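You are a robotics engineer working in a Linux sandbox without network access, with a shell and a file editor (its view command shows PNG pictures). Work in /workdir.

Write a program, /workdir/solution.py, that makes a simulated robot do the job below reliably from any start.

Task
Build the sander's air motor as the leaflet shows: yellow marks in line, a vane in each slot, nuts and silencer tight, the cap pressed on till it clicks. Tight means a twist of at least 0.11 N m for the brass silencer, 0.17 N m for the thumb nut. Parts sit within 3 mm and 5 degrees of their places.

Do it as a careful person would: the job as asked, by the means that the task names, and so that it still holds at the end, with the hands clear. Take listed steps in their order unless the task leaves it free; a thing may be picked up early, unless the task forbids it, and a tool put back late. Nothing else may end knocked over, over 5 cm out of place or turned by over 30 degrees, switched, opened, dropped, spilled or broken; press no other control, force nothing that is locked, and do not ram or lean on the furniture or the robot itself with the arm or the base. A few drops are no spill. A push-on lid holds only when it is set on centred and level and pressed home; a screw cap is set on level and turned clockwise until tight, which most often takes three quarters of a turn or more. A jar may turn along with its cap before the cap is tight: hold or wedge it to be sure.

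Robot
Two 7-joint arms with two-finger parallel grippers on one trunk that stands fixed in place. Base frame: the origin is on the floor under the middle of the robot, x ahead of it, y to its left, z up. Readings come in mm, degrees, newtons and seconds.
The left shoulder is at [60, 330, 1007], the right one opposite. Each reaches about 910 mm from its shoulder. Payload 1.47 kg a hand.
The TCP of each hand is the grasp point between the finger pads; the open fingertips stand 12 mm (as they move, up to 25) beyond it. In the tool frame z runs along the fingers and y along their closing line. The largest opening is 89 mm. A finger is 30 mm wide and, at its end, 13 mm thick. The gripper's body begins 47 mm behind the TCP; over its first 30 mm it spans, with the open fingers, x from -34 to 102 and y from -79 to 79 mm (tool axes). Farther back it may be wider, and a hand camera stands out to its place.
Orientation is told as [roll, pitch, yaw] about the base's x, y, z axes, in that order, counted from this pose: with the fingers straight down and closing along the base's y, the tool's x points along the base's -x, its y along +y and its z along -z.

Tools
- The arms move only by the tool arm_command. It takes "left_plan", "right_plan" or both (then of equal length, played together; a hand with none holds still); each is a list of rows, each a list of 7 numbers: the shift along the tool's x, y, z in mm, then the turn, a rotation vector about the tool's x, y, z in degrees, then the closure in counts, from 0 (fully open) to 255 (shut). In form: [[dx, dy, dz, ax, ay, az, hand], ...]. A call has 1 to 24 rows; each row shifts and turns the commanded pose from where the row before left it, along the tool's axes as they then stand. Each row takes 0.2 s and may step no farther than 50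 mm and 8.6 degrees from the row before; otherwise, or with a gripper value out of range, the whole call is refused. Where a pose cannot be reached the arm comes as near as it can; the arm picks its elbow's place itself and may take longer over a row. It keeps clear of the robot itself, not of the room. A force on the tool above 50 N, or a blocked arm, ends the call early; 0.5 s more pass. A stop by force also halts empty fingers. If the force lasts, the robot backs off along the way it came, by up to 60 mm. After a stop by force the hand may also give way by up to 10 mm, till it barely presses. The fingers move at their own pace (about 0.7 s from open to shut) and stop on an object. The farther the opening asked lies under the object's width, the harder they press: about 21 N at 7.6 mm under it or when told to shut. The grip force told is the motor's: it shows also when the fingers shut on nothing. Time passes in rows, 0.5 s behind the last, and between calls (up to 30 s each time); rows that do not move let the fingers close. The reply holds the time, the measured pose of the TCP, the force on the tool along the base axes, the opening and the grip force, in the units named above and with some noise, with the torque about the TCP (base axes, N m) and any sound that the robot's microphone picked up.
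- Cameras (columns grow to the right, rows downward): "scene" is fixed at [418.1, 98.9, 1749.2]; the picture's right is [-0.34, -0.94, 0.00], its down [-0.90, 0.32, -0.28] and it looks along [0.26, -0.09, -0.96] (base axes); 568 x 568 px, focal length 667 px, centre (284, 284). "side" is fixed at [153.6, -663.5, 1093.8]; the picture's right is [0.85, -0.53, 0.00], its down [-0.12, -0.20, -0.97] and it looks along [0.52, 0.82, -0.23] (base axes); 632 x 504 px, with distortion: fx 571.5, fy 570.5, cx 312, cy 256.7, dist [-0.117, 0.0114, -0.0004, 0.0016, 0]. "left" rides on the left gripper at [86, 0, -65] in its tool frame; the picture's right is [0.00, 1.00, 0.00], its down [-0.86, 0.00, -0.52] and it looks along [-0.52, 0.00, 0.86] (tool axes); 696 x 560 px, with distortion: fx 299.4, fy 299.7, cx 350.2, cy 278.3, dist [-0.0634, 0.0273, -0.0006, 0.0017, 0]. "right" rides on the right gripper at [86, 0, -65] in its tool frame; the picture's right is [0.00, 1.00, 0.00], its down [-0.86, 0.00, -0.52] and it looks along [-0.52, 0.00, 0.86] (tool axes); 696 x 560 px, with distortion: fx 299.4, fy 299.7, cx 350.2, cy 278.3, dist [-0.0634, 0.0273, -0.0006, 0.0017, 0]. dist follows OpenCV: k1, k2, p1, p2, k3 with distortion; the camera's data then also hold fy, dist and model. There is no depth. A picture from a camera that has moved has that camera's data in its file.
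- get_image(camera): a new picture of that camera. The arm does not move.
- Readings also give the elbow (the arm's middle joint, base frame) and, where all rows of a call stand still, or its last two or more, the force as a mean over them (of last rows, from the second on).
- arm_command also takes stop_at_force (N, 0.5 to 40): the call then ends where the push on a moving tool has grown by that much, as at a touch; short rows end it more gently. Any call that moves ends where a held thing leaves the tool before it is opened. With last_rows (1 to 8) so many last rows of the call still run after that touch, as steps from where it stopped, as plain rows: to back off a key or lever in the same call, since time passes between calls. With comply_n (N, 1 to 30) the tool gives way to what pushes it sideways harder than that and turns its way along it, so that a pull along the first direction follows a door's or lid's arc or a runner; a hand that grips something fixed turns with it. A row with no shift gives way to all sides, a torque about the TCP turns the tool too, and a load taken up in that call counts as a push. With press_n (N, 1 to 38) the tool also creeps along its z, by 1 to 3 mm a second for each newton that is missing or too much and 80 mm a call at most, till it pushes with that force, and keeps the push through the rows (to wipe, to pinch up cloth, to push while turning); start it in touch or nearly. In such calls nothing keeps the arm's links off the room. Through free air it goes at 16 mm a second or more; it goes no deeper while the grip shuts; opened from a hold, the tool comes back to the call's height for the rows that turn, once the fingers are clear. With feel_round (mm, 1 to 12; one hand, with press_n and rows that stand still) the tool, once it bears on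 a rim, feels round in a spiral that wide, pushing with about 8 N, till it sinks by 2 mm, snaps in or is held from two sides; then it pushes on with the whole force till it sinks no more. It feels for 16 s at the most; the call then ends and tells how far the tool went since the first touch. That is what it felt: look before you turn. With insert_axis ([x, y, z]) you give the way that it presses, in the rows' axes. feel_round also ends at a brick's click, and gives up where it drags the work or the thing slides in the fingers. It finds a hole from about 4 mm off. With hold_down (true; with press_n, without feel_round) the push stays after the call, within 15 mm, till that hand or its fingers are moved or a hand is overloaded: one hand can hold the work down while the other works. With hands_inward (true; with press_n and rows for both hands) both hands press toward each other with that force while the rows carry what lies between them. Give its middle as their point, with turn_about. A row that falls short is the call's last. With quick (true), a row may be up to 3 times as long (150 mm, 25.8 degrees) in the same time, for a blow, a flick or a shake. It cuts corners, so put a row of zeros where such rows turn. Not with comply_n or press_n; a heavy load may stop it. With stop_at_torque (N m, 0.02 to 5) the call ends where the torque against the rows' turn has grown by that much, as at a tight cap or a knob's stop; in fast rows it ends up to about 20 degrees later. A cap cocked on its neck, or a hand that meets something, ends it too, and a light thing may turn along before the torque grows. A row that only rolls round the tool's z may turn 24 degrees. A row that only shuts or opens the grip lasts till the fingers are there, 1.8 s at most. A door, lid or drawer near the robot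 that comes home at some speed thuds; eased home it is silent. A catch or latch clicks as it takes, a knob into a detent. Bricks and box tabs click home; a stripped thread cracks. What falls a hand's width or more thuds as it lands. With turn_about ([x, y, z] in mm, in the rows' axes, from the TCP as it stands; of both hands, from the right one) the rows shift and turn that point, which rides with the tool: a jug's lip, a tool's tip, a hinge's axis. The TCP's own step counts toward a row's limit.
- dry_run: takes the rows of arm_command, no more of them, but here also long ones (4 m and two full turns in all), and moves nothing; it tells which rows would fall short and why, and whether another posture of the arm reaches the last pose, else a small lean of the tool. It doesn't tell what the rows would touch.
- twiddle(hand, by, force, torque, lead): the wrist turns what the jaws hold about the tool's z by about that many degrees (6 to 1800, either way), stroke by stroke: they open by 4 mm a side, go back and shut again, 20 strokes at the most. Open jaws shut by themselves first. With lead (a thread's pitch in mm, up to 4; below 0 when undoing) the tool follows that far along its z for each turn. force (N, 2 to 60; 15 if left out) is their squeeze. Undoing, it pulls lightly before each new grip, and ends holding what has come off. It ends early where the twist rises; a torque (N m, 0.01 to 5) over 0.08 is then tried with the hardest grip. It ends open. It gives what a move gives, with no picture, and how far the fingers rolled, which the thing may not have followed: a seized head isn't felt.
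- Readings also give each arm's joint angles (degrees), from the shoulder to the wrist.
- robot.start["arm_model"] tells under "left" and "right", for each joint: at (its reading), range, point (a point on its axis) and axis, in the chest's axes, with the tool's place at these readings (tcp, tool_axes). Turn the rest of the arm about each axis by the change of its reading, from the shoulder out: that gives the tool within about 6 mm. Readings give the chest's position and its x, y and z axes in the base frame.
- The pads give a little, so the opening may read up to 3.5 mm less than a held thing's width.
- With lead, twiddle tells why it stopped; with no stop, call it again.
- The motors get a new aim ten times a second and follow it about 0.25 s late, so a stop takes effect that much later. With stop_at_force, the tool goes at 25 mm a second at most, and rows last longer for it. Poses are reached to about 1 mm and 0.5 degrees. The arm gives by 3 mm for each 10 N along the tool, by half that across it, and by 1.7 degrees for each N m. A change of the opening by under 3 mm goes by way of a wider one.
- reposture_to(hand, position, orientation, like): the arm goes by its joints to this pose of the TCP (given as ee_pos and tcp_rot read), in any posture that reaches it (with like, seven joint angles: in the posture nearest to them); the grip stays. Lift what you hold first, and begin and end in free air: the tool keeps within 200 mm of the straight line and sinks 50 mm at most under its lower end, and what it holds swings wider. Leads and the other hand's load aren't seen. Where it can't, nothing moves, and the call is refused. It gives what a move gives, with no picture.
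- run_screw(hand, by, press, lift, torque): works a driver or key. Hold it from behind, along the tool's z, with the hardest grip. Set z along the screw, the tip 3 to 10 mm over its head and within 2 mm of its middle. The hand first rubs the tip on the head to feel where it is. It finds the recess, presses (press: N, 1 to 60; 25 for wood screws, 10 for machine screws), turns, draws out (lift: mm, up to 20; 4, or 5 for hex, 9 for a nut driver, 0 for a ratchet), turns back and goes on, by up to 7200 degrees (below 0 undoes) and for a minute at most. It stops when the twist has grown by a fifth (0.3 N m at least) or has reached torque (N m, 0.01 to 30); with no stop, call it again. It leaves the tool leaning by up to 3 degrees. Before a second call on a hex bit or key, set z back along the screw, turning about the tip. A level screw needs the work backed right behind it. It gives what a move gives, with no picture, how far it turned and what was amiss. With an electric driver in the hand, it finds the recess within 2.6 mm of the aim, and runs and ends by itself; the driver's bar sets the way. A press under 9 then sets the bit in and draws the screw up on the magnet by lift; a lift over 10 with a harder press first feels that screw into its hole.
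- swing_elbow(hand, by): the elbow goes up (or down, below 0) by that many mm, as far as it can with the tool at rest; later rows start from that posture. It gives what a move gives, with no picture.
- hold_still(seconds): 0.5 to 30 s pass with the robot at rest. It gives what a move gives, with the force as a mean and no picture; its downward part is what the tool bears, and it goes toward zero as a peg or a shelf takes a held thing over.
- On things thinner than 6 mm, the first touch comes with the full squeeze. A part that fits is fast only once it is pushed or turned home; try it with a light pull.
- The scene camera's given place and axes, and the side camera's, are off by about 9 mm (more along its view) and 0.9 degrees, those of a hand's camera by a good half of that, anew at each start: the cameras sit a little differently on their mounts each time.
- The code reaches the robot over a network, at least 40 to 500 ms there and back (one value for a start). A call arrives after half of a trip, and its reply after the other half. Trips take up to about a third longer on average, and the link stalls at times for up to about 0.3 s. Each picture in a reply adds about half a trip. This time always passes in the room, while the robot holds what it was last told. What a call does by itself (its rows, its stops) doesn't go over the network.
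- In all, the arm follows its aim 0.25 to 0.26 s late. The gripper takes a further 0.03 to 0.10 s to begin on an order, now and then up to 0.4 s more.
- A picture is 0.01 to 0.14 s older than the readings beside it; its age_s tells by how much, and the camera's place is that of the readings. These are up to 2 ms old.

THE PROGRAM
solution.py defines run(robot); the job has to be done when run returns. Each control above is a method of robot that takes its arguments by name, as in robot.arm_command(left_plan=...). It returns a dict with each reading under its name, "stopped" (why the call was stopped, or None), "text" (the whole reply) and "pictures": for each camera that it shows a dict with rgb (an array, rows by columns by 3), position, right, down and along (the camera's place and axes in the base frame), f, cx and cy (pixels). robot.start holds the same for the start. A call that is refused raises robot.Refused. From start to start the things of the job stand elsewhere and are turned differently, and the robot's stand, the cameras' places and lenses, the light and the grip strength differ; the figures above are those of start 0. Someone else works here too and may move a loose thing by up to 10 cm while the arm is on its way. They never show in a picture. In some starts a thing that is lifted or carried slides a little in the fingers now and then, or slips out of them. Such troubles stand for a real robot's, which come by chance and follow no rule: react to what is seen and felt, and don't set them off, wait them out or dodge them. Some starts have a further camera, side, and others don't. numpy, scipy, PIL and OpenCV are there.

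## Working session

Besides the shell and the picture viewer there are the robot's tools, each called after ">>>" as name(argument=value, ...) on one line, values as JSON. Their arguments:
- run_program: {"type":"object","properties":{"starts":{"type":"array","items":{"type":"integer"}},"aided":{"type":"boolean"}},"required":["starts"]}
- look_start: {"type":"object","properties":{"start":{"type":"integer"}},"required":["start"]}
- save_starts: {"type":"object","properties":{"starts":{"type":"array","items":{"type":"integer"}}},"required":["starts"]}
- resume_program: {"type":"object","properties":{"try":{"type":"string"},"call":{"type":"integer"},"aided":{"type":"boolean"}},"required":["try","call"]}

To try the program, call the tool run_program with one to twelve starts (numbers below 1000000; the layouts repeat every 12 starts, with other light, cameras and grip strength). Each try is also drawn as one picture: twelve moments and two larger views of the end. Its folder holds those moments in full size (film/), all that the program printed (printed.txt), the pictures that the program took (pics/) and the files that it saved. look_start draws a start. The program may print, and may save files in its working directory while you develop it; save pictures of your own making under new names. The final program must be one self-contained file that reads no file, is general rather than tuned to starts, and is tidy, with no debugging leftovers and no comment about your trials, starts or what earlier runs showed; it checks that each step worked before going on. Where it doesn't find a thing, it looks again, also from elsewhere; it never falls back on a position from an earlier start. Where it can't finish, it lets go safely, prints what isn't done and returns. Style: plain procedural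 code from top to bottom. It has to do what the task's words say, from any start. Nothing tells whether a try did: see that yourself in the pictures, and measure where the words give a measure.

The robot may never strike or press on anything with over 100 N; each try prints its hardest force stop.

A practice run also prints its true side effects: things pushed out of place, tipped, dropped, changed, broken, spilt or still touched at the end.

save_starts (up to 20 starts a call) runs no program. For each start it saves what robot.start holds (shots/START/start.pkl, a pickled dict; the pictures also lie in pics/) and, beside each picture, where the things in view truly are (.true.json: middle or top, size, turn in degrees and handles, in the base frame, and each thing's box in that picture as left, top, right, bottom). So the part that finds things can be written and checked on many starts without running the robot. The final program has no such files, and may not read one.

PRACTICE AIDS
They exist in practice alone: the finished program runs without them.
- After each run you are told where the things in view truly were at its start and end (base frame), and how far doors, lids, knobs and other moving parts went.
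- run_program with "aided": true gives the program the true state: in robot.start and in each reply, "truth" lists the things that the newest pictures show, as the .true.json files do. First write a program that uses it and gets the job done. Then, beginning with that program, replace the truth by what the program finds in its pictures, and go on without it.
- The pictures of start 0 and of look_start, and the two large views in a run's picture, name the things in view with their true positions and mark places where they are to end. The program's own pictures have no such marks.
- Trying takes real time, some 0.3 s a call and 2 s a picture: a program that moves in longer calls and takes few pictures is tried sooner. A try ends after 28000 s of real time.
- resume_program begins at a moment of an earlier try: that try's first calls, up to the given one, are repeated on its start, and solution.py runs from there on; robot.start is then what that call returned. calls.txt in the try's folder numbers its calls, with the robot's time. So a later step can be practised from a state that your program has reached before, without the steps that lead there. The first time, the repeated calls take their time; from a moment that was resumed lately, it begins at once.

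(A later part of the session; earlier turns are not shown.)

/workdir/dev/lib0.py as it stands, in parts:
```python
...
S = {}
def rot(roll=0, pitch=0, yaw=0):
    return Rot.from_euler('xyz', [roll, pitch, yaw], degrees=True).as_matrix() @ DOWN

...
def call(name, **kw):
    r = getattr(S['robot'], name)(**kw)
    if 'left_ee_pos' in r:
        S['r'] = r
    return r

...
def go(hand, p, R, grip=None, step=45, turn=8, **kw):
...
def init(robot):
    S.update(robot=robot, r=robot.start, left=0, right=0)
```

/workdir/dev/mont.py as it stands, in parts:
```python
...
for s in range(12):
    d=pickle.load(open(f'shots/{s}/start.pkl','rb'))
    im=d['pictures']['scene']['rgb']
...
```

```bash
cd /workdir && ls runs/003_start0 runs/003_start0/pics; head -c 1500 runs/003_start0/printed.txt; cat runs/003_start0/calls.txt | cut -c1-200; python3 -c "
import pickle
d=pickle.load(open('runs/003_start0/a7.pkl','rb'))
print(d['truth'])
print({k:v for k,v in d['pictures']['left'].items() if k!='rgb'})
"
```

```text
runs/003_start0:
a0.pkl
a1.pkl
a2.pkl
a3.pkl
a4.pkl
a5.pkl
a6.pkl
a7.pkl
a8.pkl
a9.pkl
calls.txt
film
film.png
pics
printed.txt
solution.py

runs/003_start0/pics:
000_left.json
000_left.png
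000_right.json
000_right.png
000_scene.json
000_scene.png
000_side.json
000_side.png
002_left.json
002_left.png
004_left.json
004_left.png
006_left.json
006_left.png
009_left.json
009_left.png
011_left.json
011_left.png
013_left.json
013_left.png
016_left.json
016_left.png
018_left.json
018_left.png
020_left.json
020_left.png
022_left.json
022_left.png
/workdir/runs/003_start0
left to [ 600  180 1017] err [-1.6 -0.2  0.7] [0.  0.1 0. ] t 1.5 J [32.0, 17.1, -19.7, 87.9, 5.9, 76.1, -168.3]
time: 1.5
left_ee_pos: [598.4, 179.8, 1017.7]
left_tcp_rot: [0.0, 0.1, 0.0]
left_contact_force: [-0.2, 0.1, -1.1]
left_wrist_torque: [-0.03, 0.02, 0.03]
left_grip_width: 89.0
left_gripper_force: 0.1
left_joint angles: [32.0, 17.1, -19.7, 87.9, 5.9, 76.1, -168.3]
left_elbow: [182.7, 272.9, 1273.9]
right_ee_pos: [353.8, -167.9, 1100.2]
right_tcp_rot: [0.0, 0.0, 0.0]
right_contact_force: [0.2, -0.2, -0.1]
right_wrist_torque: [0.03, -0.02, 0.01]
right_grip_width: 88.8
right_gripper_force: 0.1
right_joint angles: [63.5, -31.0, -24.9, 120.5, -12.6, 88.1, -137.8]
right_elbow: [32.1, -435.6, 1285.3]
left joints allow a turn about the tool's z of: [10.0, -360.0]
chest position: [-0.1, -0.0, 1007.0]
chest axes: [[1.0, -0.0001, 0.0001], [0.0001, 1.0, 0.0], [-0.0001, 0.0, 1.0]]
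dict_keys(['stopped', 'text', 'time', 'left_ee_pos', 'left_tcp_rot', 'left_contact_force', 'left_wrist_torque', 'left_grip_width', 'left_gripper_force', 'left_joint angles', 'left_elbow', 'right_ee_pos', 'right_tcp_rot', 'right_contact_force', 'right_wrist_torque', 'right_grip_width', 'right_gripper_force', 'right_joint angles', 'right_elbow', "left joints allow a turn about the tool's z of", 'chest position', 'chest axes', 'truth', 'pictures']) dict_keys([])
taken
dict_keys(['stopped', 'text', 'taken', 'truth', 'pictures'])
left to [ 780  190 1000] err [ 0.4  2.2 -1.2] [0.18 0.1 1.5 s arm_command
2 1.6 s get_image
3 3.3 s arm_command
4 3.3 s get_image
5 4.8 s arm_command
6 4.9 s get_image
7 5.7 s arm_command
8 5.7 s get_image
9 7.9 s arm_command
10 8.0 s get_image
11 10.3 s arm_command
12 10.4 s get_image
13 12.4 s arm_command
14 12.5 s get_image
15 13.5 s arm_command
16 13.6 s get_image
17 14.7 s arm_command
18 14.8 s get_image
19 17.4 s arm_command
20 17.5 s get_image
21 19.4 s arm_command
[{'name': 'ball bearing', 'centre': [556.0, 184.0, 745.0], 'size': [32.0, 32.0, 10.0], 'yaw': -111.0, 'tilt': 0, 'foot_top_z': [740.0, 750.0]}, {'name': 'ball bearing', 'centre': [570.0, 269.0, 745.0], 'size': [32.0, 32.0, 10.0], 'yaw': -127.0, 'tilt': 0, 'foot_top_z': [740.0, 750.0]}, {'name': 'slotted rotor', 'centre': [847.0, 190.0, 784.0], 'size': [40.0, 40.0, 68.0], 'yaw': -95.0, 'tilt': 0, 'foot_top_z': [750.0, 818.0]}, {'name': 'motor cylinder', 'centre': [684.0, 273.0, 756.0], 'size': [110.0, 59.0, 32.0], 'yaw': -123.0, 'tilt': 0, 'foot_top_z': [740.0, 772.0]}, {'name': 'rotor vane', 'centre': [545.0, -54.0, 764.0], 'size': [12.0, 4.0, 31.0], 'yaw': 12.0, 'tilt': 0, 'foot_top_z': [748.0, 779.0]}, {'name': 'rotor vane', 'centre': [553.0, -91.0, 764.0], 'size': [12.0, 4.0, 31.0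], 'yaw': 12.0, 'tilt': 0, 'foot_top_z': [748.0, 779.0]}, {'name': 'rotor vane', 'centre': [561.0, -128.0, 764.0], 'size': [12.0, 4.0, 31.0], 'yaw': 12.0, 'tilt': 0, 'foot_top_z': [748.0, 779.0]}, {'name': 'rotor vane', 'centre': [569.0, -165.0, 764.0], 'size': [12.0, 4.0, 31.0], 'yaw': 12.0, 'tilt': 0, 'foot_top_z': [748.0, 779.0]}, {'name': 'rotor vane', 'centre': [577.0, -203.0, 764.0], 'size': [12.0, 4.0, 31.0], 'yaw': 12.0, 'tilt': 0, 'foot_top_z': [748.0, 779.0]}, {'name': 'end plate', 'centre': [675.0, -140.0, 748.0], 'size': [110.0, 59.0, 15.0], 'yaw': -101.0, 'tilt': 0, 'foot_top_z': [740.0, 755.0]}, {'name': 'thumb nut', 'centre': [824.0, -53.0, 749.0], 'size': [25.0, 25.0, 18.0], 'yaw': -101.0, 'tilt': 0, 'foot_top_z': [740.0, 758.0]}, {'name': 'thumb nut', 'centre': [780.0, -192.0, 749.0], 'size': [25.0, 25.0, 18.0], 'yaw': -123.0, 'tilt': 0, 'foot_top_z': [740.0, 758.0]}, {'name': 'dust cap', 'centre': [724.0, -268.0, 747.0], 'size': [45.0, 45.0, 14.0], 'yaw': -59.0, 'tilt': 0, 'foot_top_z': [740.0, 754.0]}, {'name': 'brass silencer', 'centre': [842.0, 131.0, 786.0], 'size': [24.0, 24.0, 42.0], 'yaw': -95.0, 'tilt': 0, 'foot_top_z': [765.0, 807.0]}, {'name': 'rotor block', 'centre': [845.0, 164.0, 756.0], 'size': [120.0, 64.0, 32.0], 'yaw': -95.0, 'tilt': 0, 'foot_top_z': [740.0, 772.0]}, {'name': 'vane block', 'centre': [561.0, -128.0, 750.0], 'size': [200.0, 48.0, 20.0], 'yaw': -78.0, 'tilt': 0, 'foot_top_z': [740.0, 760.0]}]
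{'position': array([604.6,  59.2, 915. ]), 'right': array([-0.0025,  1.    , -0.007 ]), 'down': array([0.8593, 0.0057, 0.5114]), 'along': array([ 0.5114, -0.0046, -0.8593]), 'f': 299.4, 'cx': 350.2, 'cy': 278.3, 'fy': 299.7, 'dist': array([-0.0634,  0.0273, -0.0006,  0.0017,  0.    ]), 'model': 'radial', 'age_s': 0.024}
```

```bash
cd /workdir && python3 -c "
import cv2,numpy as np
a=[cv2.imread(f'runs/003_start0/pics/{k:03d}_left.png') for k in (4,6,11,13)]
a=[cv2.resize(cv2.rotate(x,cv2.ROTATE_180),None,fx=1.4,fy=1.4,interpolation=cv2.INTER_CUBIC) for x in a]
cv2.imwrite('view/a.png',np.vstack([np.hstack(a[:2]),np.hstack(a[2:])]))
a=[cv2.imread(f'runs/003_start0/pics/{k:03d}_left.png') for k in (16,18,20,22)]
a=[cv2.resize(cv2.rotate(x,cv2.ROTATE_180),None,fx=1.4,fy=1.4,interpolation=cv2.INTER_CUBIC) for x in a]
cv2.imwrite('view/b.png',np.vstack([np.hstack(a[:2]),np.hstack(a[2:])]))
"
```

```text
(no output)
```

View /workdir/view/a.png

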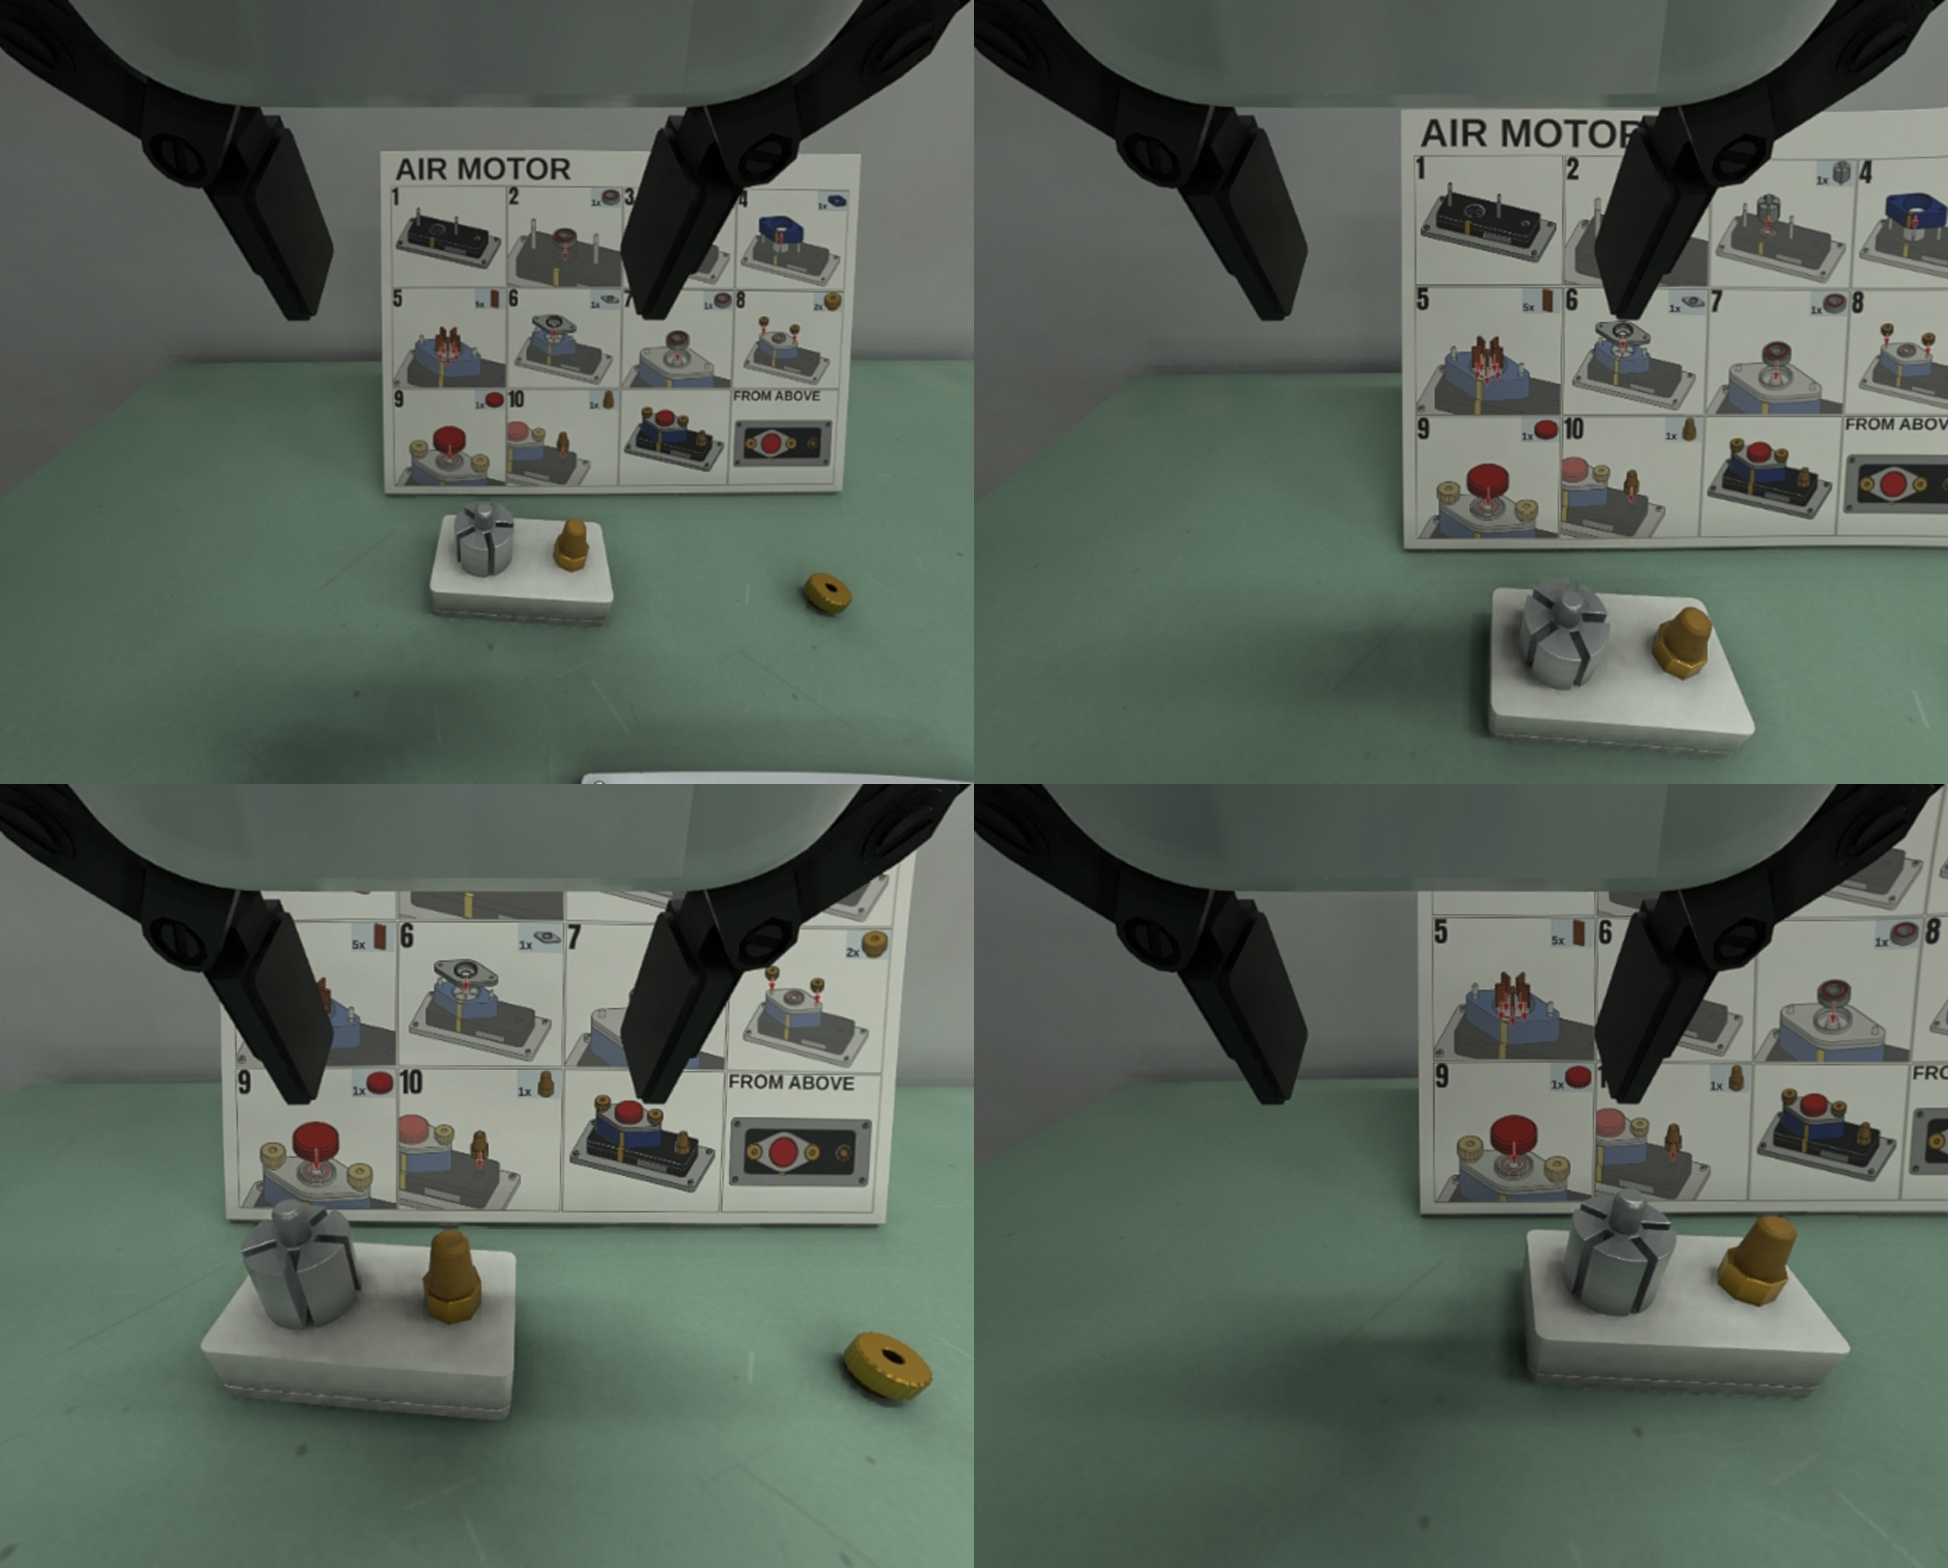

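View /workdir/view/b.png

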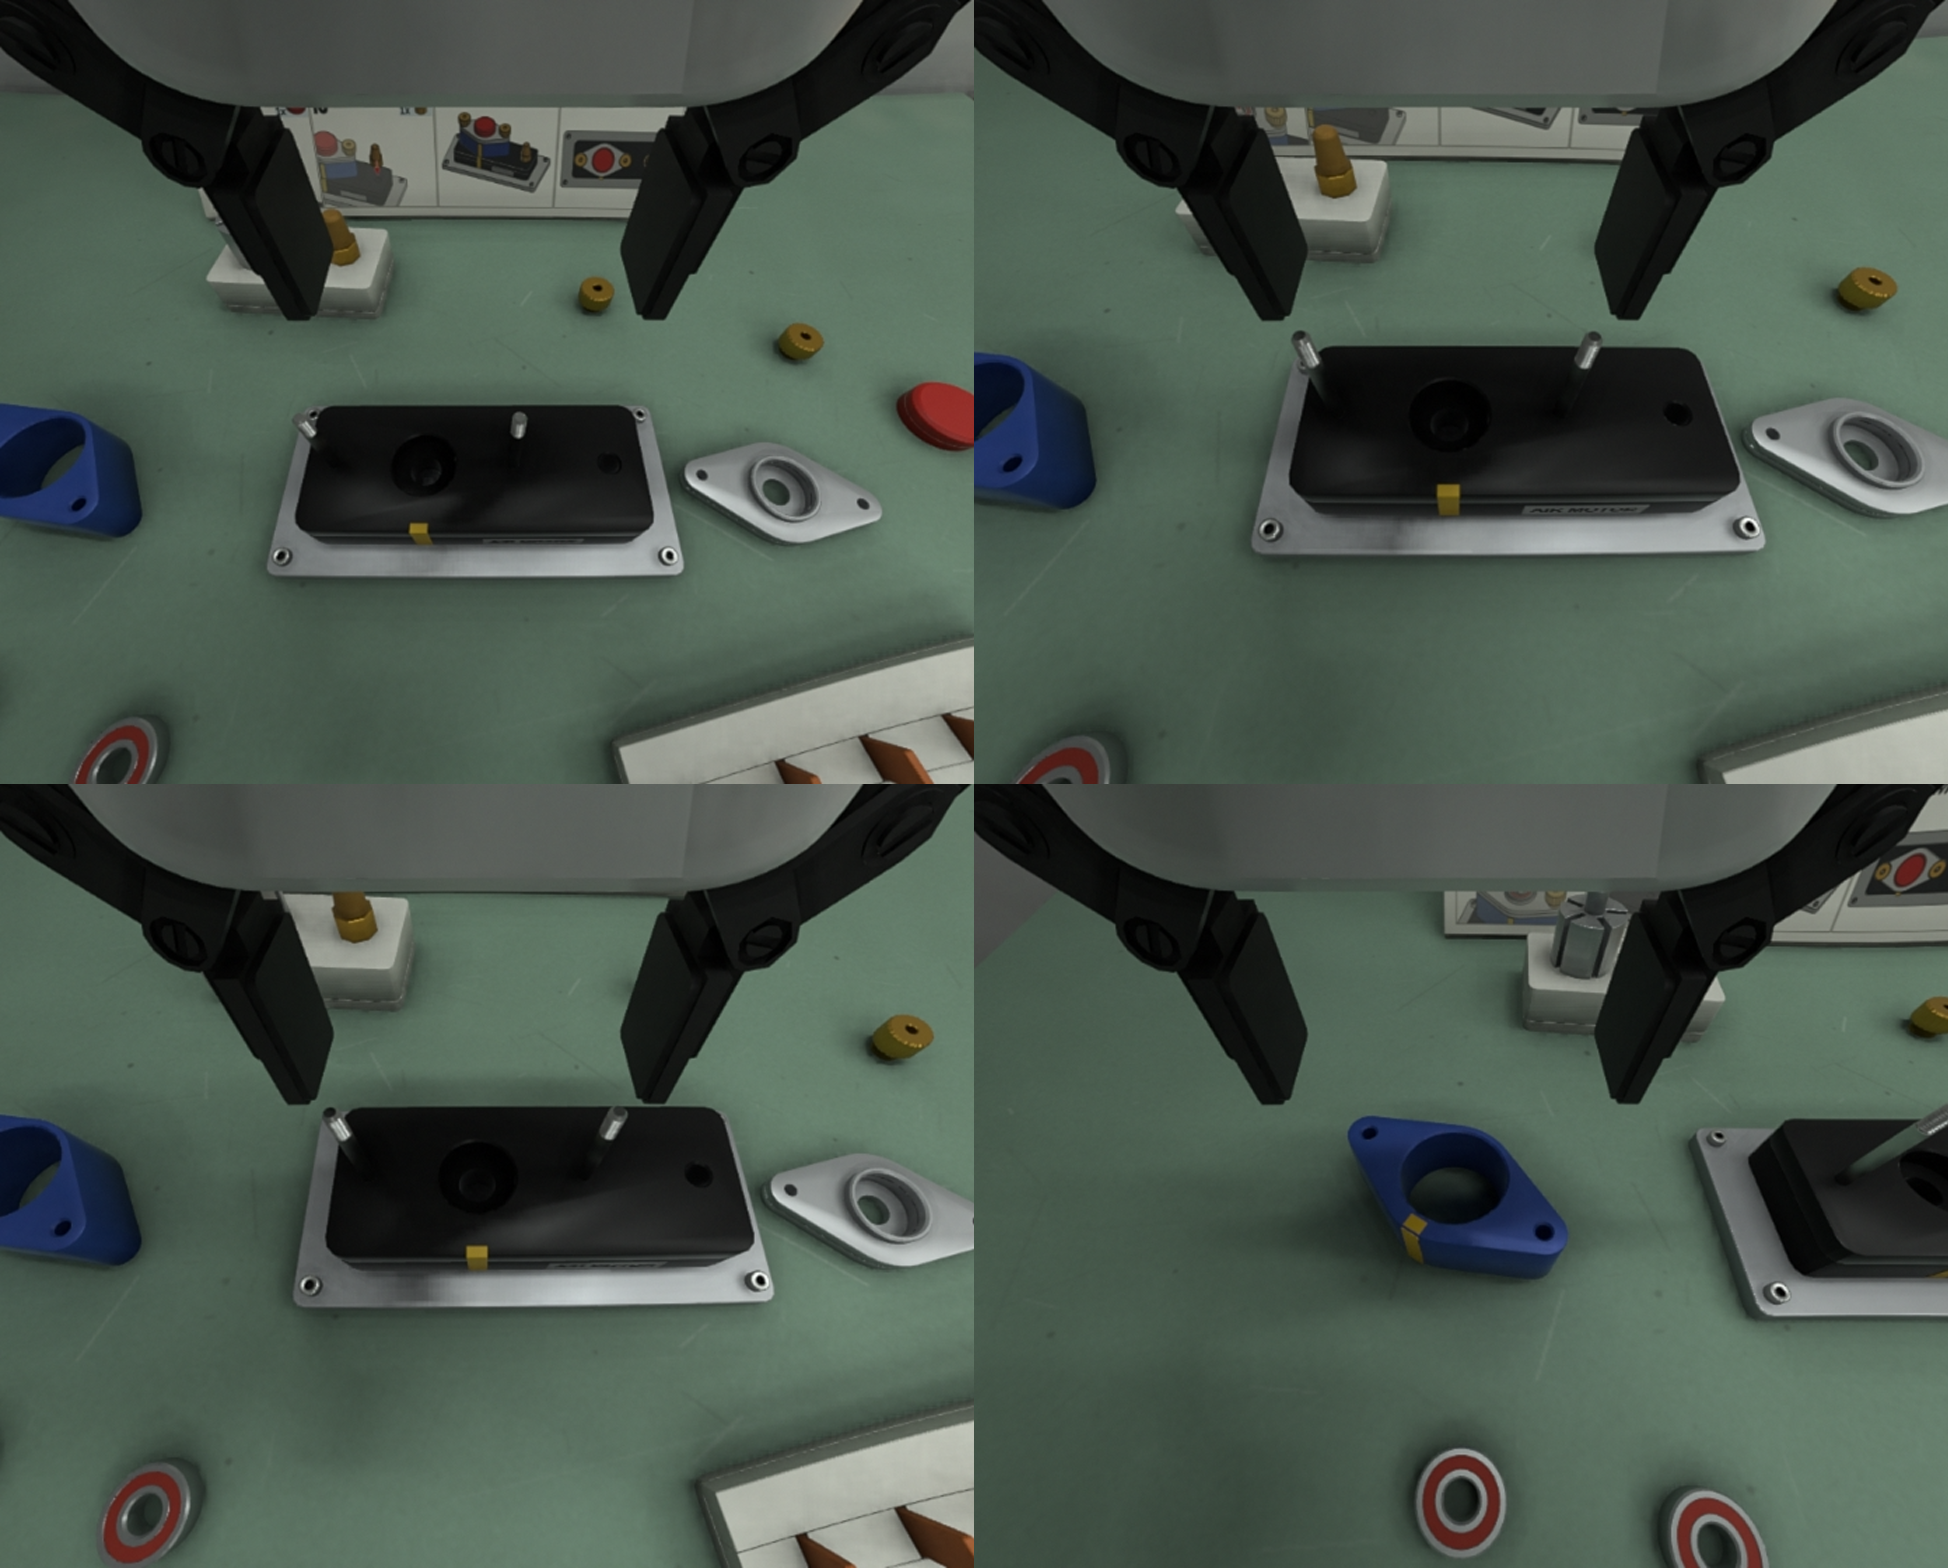

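```bash
cd /workdir && cat > dev/ortho.py <<'EOF'
import pickle, numpy as np, cv2
ims=[]
for s in range(12):
    d=pickle.load(open(f'shots/{s}/start.pkl','rb'))
    p=d['pictures']['scene']
    xs=np.arange(790,590,-0.6); ys=np.arange(190,-130,-0.6)
    X,Y=np.meshgrid(xs,ys,indexing='ij')
    P=np.stack([X,Y,np.full_like(X,778)],-1)-p['position']
    z=P@p['along']; u=P@p['right']/z*p['f']+p['cx']; v=P@p['down']/z*p['f']+p['cy']
    im=cv2.remap(p['rgb'],u.astype('f4'),v.astype('f4'),cv2.INTER_CUBIC)[...,::-1].copy()
    for x in range(600,790,50):
        r=int((790-x)/0.6); cv2.line(im,(0,r),(im.shape[1],r),(0,255,255),1); cv2.putText(im,str(x),(0,r),0,0.4,(0,255,255))
    for y in range(-100,190,50):
        c=int((190-y)/0.6); cv2.line(im,(c,0),(c,im.shape[0]),(0,255,255),1); cv2.putText(im,str(y),(c,12),0,0.4,(0,255,255))
    ims.append(im)
cv2.imwrite('view/a.png',np.vstack([np.hstack(ims[3*r:3*r+3]) for r in range(4)]))
EOF
python3 dev/ortho.py
cat dev/lib0.py > solution.py; cat >> solution.py <<'EOF'

def show(tag, r, h='left'):
    print(tag, 't', r['time'], r[h+'_ee_pos'], r[h+'_tcp_rot'], 'F', r[h+'_contact_force'], 'T', r[h+'_wrist_torque'], 'w', r[h+'_grip_width'], r[h+'_gripper_force'], r['stopped'])

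def run(robot):
    init(robot)
    go('left', [600, 60, 850], rot(0, 0, 0))
    for i in range(3):
        show('hold', call('hold_still', seconds=0.5))
    for i in range(2):
        show('zero', call('arm_command', left_plan=[[0,0,0,0,0,0,0]]))
    for i in range(4):
        show('x+.3', call('arm_command', left_plan=[[0.3,0,0,0,0,0,0]]))
    for i in range(4):
        show('x-.3', call('arm_command', left_plan=[[-0.3,0,0,0,0,0,0]]))
    for i in range(3):
        show('y+.3', call('arm_command', left_plan=[[0,0.3,0,0,0,0,0]]))
    for i in range(3):
        show('y-.3', call('arm_command', left_plan=[[0,-0.3,0,0,0,0,0]]))
    for i in range(2):
        show('z+20', call('arm_command', left_plan=[[0,0,20,0,0,0,0]]))
        show('hold', call('hold_still', seconds=1))
    for i in range(2):
        show('z-20', call('arm_command', left_plan=[[0,0,-20,0,0,0,0]]))
    for g in (0, 40, 80, 120, 160, 200, 230, 255):
        S['left'] = g
        go('left', [570, 60, 775], rot(0, 0, 0))
        show('grip', call('arm_command', left_plan=[[0,0,0,0,0,0,g]]))
        r = call('arm_command', left_plan=[[0,0,2,0,0,0,g]]*16, stop_at_force=3)
        show('touch %d' % g, r)
        show('hold', call('hold_still', seconds=0.5))
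        if g == 255:
            print(r['text'])
            for i in range(5):
                show('push', call('arm_command', left_plan=[[0,0,1,0,0,0,g]]))
        go('left', [570, 60, 775], rot(0, 0, 0))
    r = robot.dry_run(left_plan=[[-100,0,0,0,0,0,0]]*3)
    print(r)
EOF
```

```text
(no output)
```

>>> run_program(starts=[0])

```text
start 0: the program ran to its end; ended at 79 s after 72 calls; force stops 0; side effects: none; picture: runs/004_start0/film.png
truly, at the start (base frame, mm): ball bearing middle [556.0, 184.0, 745.0], turned -111.0 degrees; ball bearing middle [570.0, 269.0, 745.0], turned -127.0 degrees; slotted rotor middle [847.0, 190.0, 784.0], turned -95.0 degrees; motor cylinder middle [684.0, 273.0, 756.0], turned -123.0 degrees; rotor vane middle [545.0, -54.0, 764.0], turned 12.0 degrees; rotor vane middle [553.0, -91.0, 764.0], turned 12.0 degrees; rotor vane middle [561.0, -128.0, 764.0], turned 12.0 degrees; rotor vane middle [569.0, -165.0, 764.0], turned 12.0 degrees; rotor vane middle [577.0, -203.0, 764.0], turned 12.0 degrees; end plate middle [675.0, -140.0, 748.0], turned -101.0 degrees; thumb nut middle [824.0, -53.0, 749.0], turned -101.0 degrees; thumb nut middle [780.0, -192.0, 749.0], turned -123.0 degrees; dust cap middle [724.0, -268.0, 747.0], turned -59.0 degrees; brass silencer middle [842.0, 131.0, 786.0], turned -95.0 degrees; vane block middle [561.0, -128.0, 750.0], turned -78.0 degrees
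truly, at the end (base frame, mm): ball bearing middle [556.0, 184.0, 745.0], turned -111.0 degrees; ball bearing middle [570.0, 269.0, 745.0], turned -127.0 degrees; slotted rotor middle [847.0, 190.0, 784.0], turned -95.0 degrees; motor cylinder middle [684.0, 273.0, 756.0], turned -123.0 degrees; rotor vane middle [545.0, -54.0, 764.0], turned 12.0 degrees; rotor vane middle [553.0, -91.0, 764.0], turned 12.0 degrees; rotor vane middle [561.0, -128.0, 764.0], turned 12.0 degrees; rotor vane middle [569.0, -165.0, 764.0], turned 12.0 degrees; rotor vane middle [577.0, -203.0, 764.0], turned 12.0 degrees; end plate middle [675.0, -140.0, 748.0], turned -101.0 degrees; thumb nut middle [824.0, -53.0, 749.0], turned -101.0 degrees; thumb nut middle [780.0, -192.0, 749.0], turned -123.0 degrees; dust cap middle [724.0, -268.0, 747.0], turned -59.0 degrees; brass silencer middle [842.0, 131.0, 786.0], turned -95.0 degrees; vane block middle [561.0, -128.0, 750.0], turned -78.0 degrees; rotor block middle [845.0, 164.0, 756.0], turned -95.0 degrees
]
left to [570  60 775] err [ 0.2 -0.6  0.1] [ 0.  -0.1  0. ] t 70.4 J [35.3, 35.0, -8.3, 101.9, 6.9, 43.5, -156.5]
grip t 71.2 [570.2, 59.5, 775.0] [0.0, 0.0, 0.0] F [0.2, 0.0, 0.0] T [-0.03, 0.0, 0.0] w 0.0 16.7 None
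touch 255 t 73.2 [569.5, 59.8, 764.5] [0.0, 0.0, 0.0] F [0.4, 1.2, 0.2] T [-0.02, 0.02, 0.03] w 0.0 17.2 stopped in row 7 (left hand): the force on the tool changed by as much as was asked; the commanded pose now lies on the row's line, as far along as the tool got
hold t 74.3 [569.5, 59.8, 764.5] [0.0, 0.0, 0.0] F [-0.5, -1.0, 1.0] T [-0.02, -0.01, 0.0] w 0.0 17.7 None
time: 73.2
left_ee_pos: [569.5, 59.8, 764.5]
left_tcp_rot: [0.0, 0.0, 0.0]
left_contact_force: [0.4, 1.2, 0.2]
left_wrist_torque: [-0.02, 0.02, 0.03]
left_grip_width: 0.0
left_gripper_force: 17.2
left_joint angles: [35.0, 36.1, -7.9, 102.2, 6.9, 42.2, -156.5]
left_elbow: [236.8, 214.3, 1212.6]
right_ee_pos: [353.9, -168.0, 1100.1]
right_tcp_rot: [0.0, 0.0, 0.0]
right_contact_force: [0.4, 0.3, -0.8]
right_wrist_torque: [0.05, -0.03, 0.03]
right_grip_width: 88.8
right_gripper_force: 0.1
right_joint angles: [63.5, -30.9, -24.9, 120.5, -12.5, 88.1, -137.8]
right_elbow: [32.1, -435.6, 1285.3]
left joints allow a turn about the tool's z of: [50.0, -360.0]
chest position: [-0.0, -0.0, 1007.0]
chest axes: [[1.0, 0.0, 0.0], [0.0, 1.0, 0.0], [0.0, 0.0, 1.0]]
stopped in row 7 (left hand): the force on the tool changed by as much as was asked; the commanded pose now lies on the row's line, as far along as the tool got
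push t 75.0 [569.7, 59.7, 764.5] [0.0, 0.0, 0.0] F [-0.8, -0.2, 2.2] T [0.0, 0.01, 0.04] w 0.0 17.0 None
push t 75.8 [569.7, 59.7, 764.4] [0.0, 0.0, 0.0] F [-1.6, 0.9, 4.9] T [0.02, 0.05, 0.03] w 0.0 17.1 None
push t 76.5 [569.7, 59.7, 764.4] [0.0, 0.0, 0.0] F [-1.5, 1.3, 6.2] T [0.07, 0.07, -0.02] w 0.0 17.4 None
push t 77.3 [569.7, 59.7, 764.4] [0.0, 0.0, 0.0] F [-3.5, 2.4, 8.6] T [0.05, 0.09, 0.01] w 0.0 17.1 None
push t 78.1 [569.6, 59.7, 764.4] [0.0, -0.1, 0.0] F [-1.3, 1.7, 9.1] T [0.07, 0.15, -0.01] w 0.0 17.3 None
left to [570  60 775] err [-1.1  0.9 -5.7] [0. 0. 0.] t 78.8 J [34.8, 35.3, -7.8, 102.5, 6.6, 42.6, -156.4]
{'stopped': None, 'text': 'left hand would fall short: row 2, 3 (row 2: the arm is stretched; short by 37.0 mm and 0.0 degrees; no clear posture reaches the last pose from here)', 'left hand would fall short': 'row 2, 3 (row 2: the arm is stretched; short by 37.0 mm and 0.0 degrees; no clear posture reaches the last pose from here)', 'pictures': {}}
```

View /workdir/view/a.png

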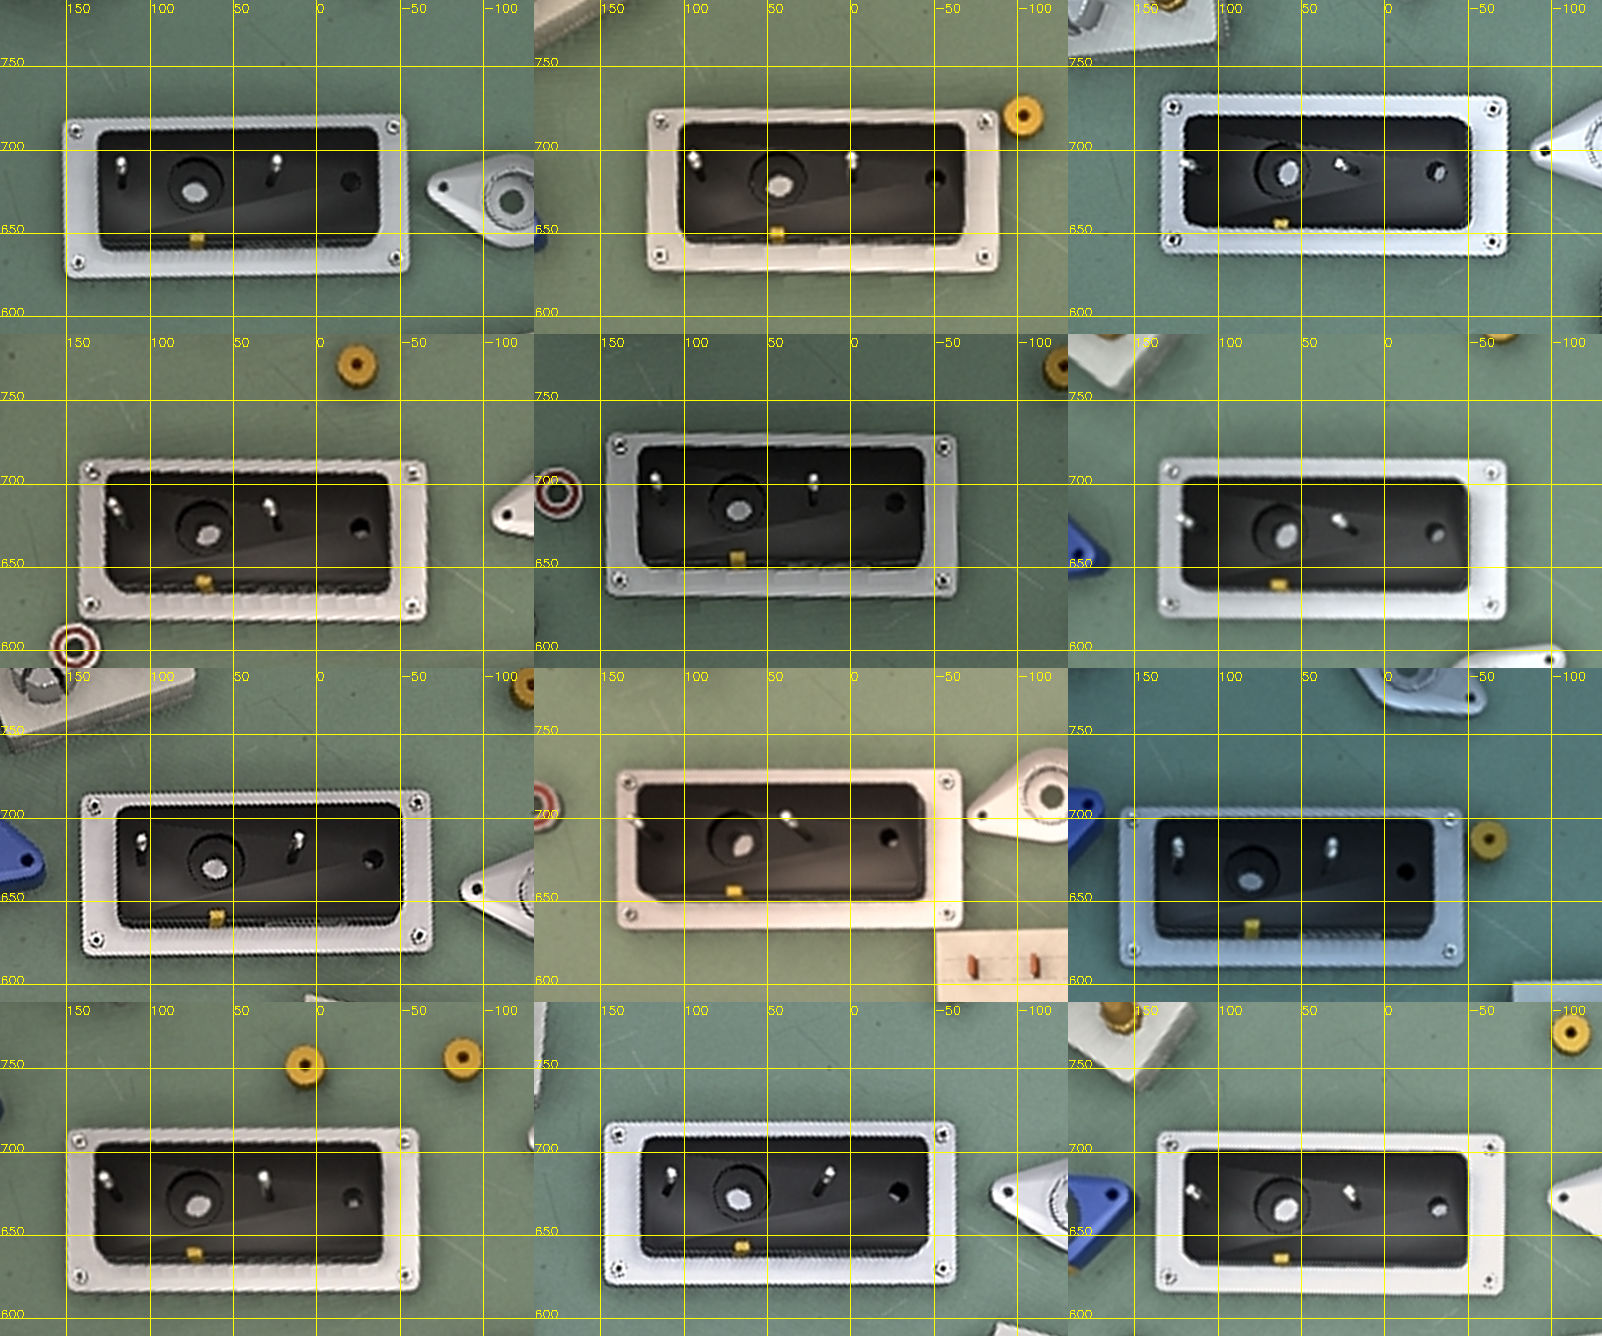

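```bash
cd /workdir && grep -v "^left to" runs/004_start0/printed.txt | cut -c1-125 | head -46
```

```text
hold t 3.9 [597.8, 60.5, 850.7] [0.0, 0.0, 0.0] F [-0.2, 0.0, 0.5] T [-0.01, 0.0, 0.0] w 89.0 0.1 None
hold t 5.0 [597.8, 60.5, 850.7] [0.0, 0.0, 0.0] F [0.8, -0.7, 0.4] T [0.01, 0.0, 0.0] w 89.0 0.0 None
hold t 6.0 [597.8, 60.6, 850.7] [0.0, 0.0, 0.0] F [0.3, 0.7, -0.2] T [0.01, 0.01, -0.02] w 89.0 0.1 None
zero t 7.5 [597.7, 60.2, 849.6] [0.0, 0.0, 0.0] F [-0.2, 0.2, -0.5] T [-0.01, 0.03, -0.01] w 89.0 0.0 None
zero t 8.3 [597.7, 60.2, 849.7] [0.0, 0.0, 0.0] F [0.0, -0.5, 0.0] T [0.01, -0.01, 0.02] w 89.0 0.0 None
x+.3 t 9.0 [597.7, 60.2, 849.7] [0.0, 0.0, 0.0] F [-0.1, -0.7, 0.8] T [-0.01, -0.03, -0.02] w 89.0 0.0 None
x+.3 t 9.8 [598.4, 58.9, 849.7] [0.0, 0.0, 0.0] F [0.4, -0.4, 0.8] T [-0.02, 0.05, 0.05] w 89.0 0.1 None
x+.3 t 10.6 [598.7, 60.1, 849.7] [0.0, 0.0, 0.0] F [0.2, -0.2, 0.4] T [0.02, -0.02, -0.01] w 89.0 0.0 None
x+.3 t 11.3 [598.7, 60.0, 849.8] [0.0, 0.0, 0.0] F [0.2, 0.9, -0.5] T [0.02, 0.03, -0.02] w 89.0 0.0 None
x-.3 t 12.1 [598.7, 60.0, 849.7] [0.0, 0.0, 0.0] F [0.6, 0.7, 0.5] T [0.03, 0.0, 0.01] w 89.0 0.1 None
x-.3 t 12.8 [598.7, 60.0, 849.7] [0.0, 0.0, 0.0] F [-0.3, -0.3, 0.1] T [0.02, 0.01, 0.03] w 89.0 0.1 None
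x-.3 t 13.6 [599.8, 59.7, 849.5] [0.0, 0.0, 0.0] F [-0.6, 0.7, 0.0] T [0.01, 0.0, -0.02] w 89.0 0.1 None
x-.3 t 14.4 [599.7, 59.7, 849.5] [0.0, 0.0, 0.0] F [-0.2, 0.1, -0.5] T [0.02, 0.0, -0.01] w 89.0 0.0 None
y+.3 t 15.1 [600.2, 60.9, 849.4] [0.0, 0.0, 0.0] F [-0.4, -0.2, 0.3] T [0.01, 0.0, -0.02] w 89.0 0.0 None
y+.3 t 15.9 [600.1, 60.8, 849.5] [0.0, 0.0, 0.0] F [-0.2, -0.5, -0.2] T [0.0, -0.03, 0.03] w 89.0 0.0 None
y+.3 t 16.6 [600.1, 60.8, 849.5] [0.0, 0.0, 0.0] F [1.2, -0.7, -0.2] T [-0.02, -0.01, 0.0] w 89.0 0.1 None
y-.3 t 17.4 [601.1, 60.3, 849.4] [0.0, 0.0, 0.0] F [0.2, 0.0, 0.4] T [-0.01, -0.01, -0.01] w 89.0 0.0 None
y-.3 t 18.2 [601.1, 60.3, 849.5] [0.0, 0.0, 0.0] F [0.5, -0.1, 0.5] T [-0.02, 0.0, 0.01] w 89.0 0.0 None
y-.3 t 18.9 [600.8, 59.4, 849.8] [0.0, 0.0, 0.0] F [-0.2, 0.2, -1.1] T [0.02, -0.02, -0.01] w 89.0 0.1 None
z+20 t 20.4 [600.1, 59.7, 830.4] [0.0, 0.0, 0.0] F [-0.4, -0.4, 0.6] T [-0.01, 0.0, 0.03] w 89.0 0.1 None
hold t 22.0 [599.9, 59.7, 830.2] [0.0, 0.0, 0.0] F [0.8, -0.3, -0.5] T [-0.03, 0.01, -0.01] w 89.0 0.0 None
z+20 t 22.9 [600.5, 58.8, 810.6] [0.0, 0.0, 0.0] F [-0.2, 0.8, 0.3] T [0.02, 0.0, -0.02] w 89.0 0.0 None
hold t 24.5 [600.5, 58.8, 810.6] [0.0, 0.0, 0.0] F [0.0, 0.3, 0.3] T [-0.02, 0.03, 0.03] w 89.0 0.1 None
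z-20 t 25.2 [600.1, 60.3, 830.2] [0.0, 0.0, 0.0] F [0.2, 0.1, 0.4] T [0.03, 0.02, 0.02] w 89.0 0.1 None
z-20 t 26.0 [600.1, 60.3, 848.3] [0.0, 0.1, 0.0] F [-0.2, 0.0, -0.4] T [-0.02, -0.01, -0.01] w 89.0 0.0 None
grip t 28.6 [571.4, 61.0, 776.0] [0.0, 0.0, 0.0] F [0.2, 0.2, 0.9] T [-0.01, 0.0, 0.02] w 89.0 0.0 None
touch 0 t 31.9 [570.5, 59.3, 752.4] [0.0, 0.0, 0.0] F [0.2, -0.2, 0.0] T [0.04, -0.02, 0.01] w 89.0 1.0 stopped in row 14 (le
hold t 33.0 [570.4, 59.3, 752.4] [0.0, 0.0, 0.0] F [-0.3, -0.3, -0.3] T [0.01, 0.03, 0.0] w 89.0 0.3 None
grip t 35.4 [570.1, 59.3, 776.1] [0.0, 0.0, 0.0] F [-0.5, -0.5, 0.1] T [0.0, 0.02, -0.01] w 74.9 0.0 None
touch 40 t 38.4 [570.3, 60.5, 757.0] [0.0, 0.0, 0.0] F [-0.4, -0.3, 0.2] T [-0.01, -0.02, 0.0] w 74.9 0.3 stopped in row 12 (
hold t 39.4 [570.3, 60.5, 757.0] [0.0, 0.0, 0.0] F [0.2, -0.3, 0.4] T [-0.01, 0.0, -0.02] w 74.9 0.0 None
grip t 42.3 [570.0, 60.2, 774.3] [0.0, 0.0, 0.0] F [0.9, 0.2, -0.2] T [0.02, -0.02, 0.01] w 60.8 0.1 None
touch 80 t 44.6 [570.4, 59.7, 761.0] [0.0, 0.0, 0.0] F [0.6, 0.1, 0.3] T [-0.02, 0.02, 0.03] w 60.8 0.0 stopped in row 9 (lef
hold t 45.7 [570.3, 59.9, 761.0] [0.0, 0.0, 0.0] F [0.3, 0.1, 0.5] T [0.04, -0.01, 0.0] w 60.8 0.1 None
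grip t 48.0 [570.5, 60.0, 775.8] [0.0, 0.0, 0.0] F [-0.4, -0.3, 0.5] T [0.0, 0.02, -0.02] w 46.9 0.0 None
touch 120 t 50.2 [570.3, 59.9, 763.4] [0.0, 0.0, 0.0] F [0.6, -0.7, 1.1] T [-0.02, -0.01, 0.03] w 46.9 0.0 stopped in row 8 (
hold t 51.2 [570.2, 59.9, 763.4] [0.0, 0.0, 0.0] F [0.3, -0.9, 0.3] T [-0.01, 0.0, -0.01] w 46.9 0.0 None
grip t 54.2 [569.9, 60.3, 775.4] [0.0, 0.0, 0.0] F [-0.3, 0.8, -0.2] T [-0.02, -0.02, 0.01] w 32.9 0.0 None
touch 160 t 56.3 [571.0, 61.2, 764.8] [0.0, 0.0, 0.0] F [-0.1, 1.5, 0.0] T [0.01, -0.01, -0.01] w 32.9 0.1 stopped in row 8 (
hold t 57.3 [571.0, 61.1, 764.9] [0.0, 0.0, 0.0] F [0.6, 0.0, -0.6] T [0.02, -0.01, 0.02] w 32.9 0.1 None
grip t 60.1 [569.8, 59.7, 775.4] [0.0, 0.0, 0.0] F [-0.8, -0.1, -0.2] T [0.01, -0.01, 0.0] w 18.9 0.1 None
touch 200 t 62.2 [570.0, 60.0, 765.3] [0.0, 0.0, 0.0] F [0.1, -0.4, 1.1] T [-0.02, 0.0, -0.03] w 18.9 0.1 stopped in row 7 (l
hold t 63.2 [570.0, 59.9, 765.3] [0.0, 0.0, 0.0] F [-0.2, -0.4, 0.7] T [0.03, 0.0, -0.01] w 18.9 0.1 None
grip t 65.5 [570.2, 59.5, 774.9] [0.0, 0.0, 0.0] F [-0.4, 0.6, 0.3] T [0.02, -0.03, 0.01] w 8.2 0.0 None
touch 230 t 67.7 [571.3, 60.2, 764.7] [0.0, 0.0, 0.0] F [0.0, -0.6, -0.4] T [-0.01, 0.02, 0.0] w 7.7 0.1 stopped in row 8 (le
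hold t 68.7 [571.3, 60.2, 764.7] [0.0, 0.0, 0.0] F [0.5, -0.8, 0.3] T [-0.02, 0.0, -0.02] w 7.7 0.1 None
```

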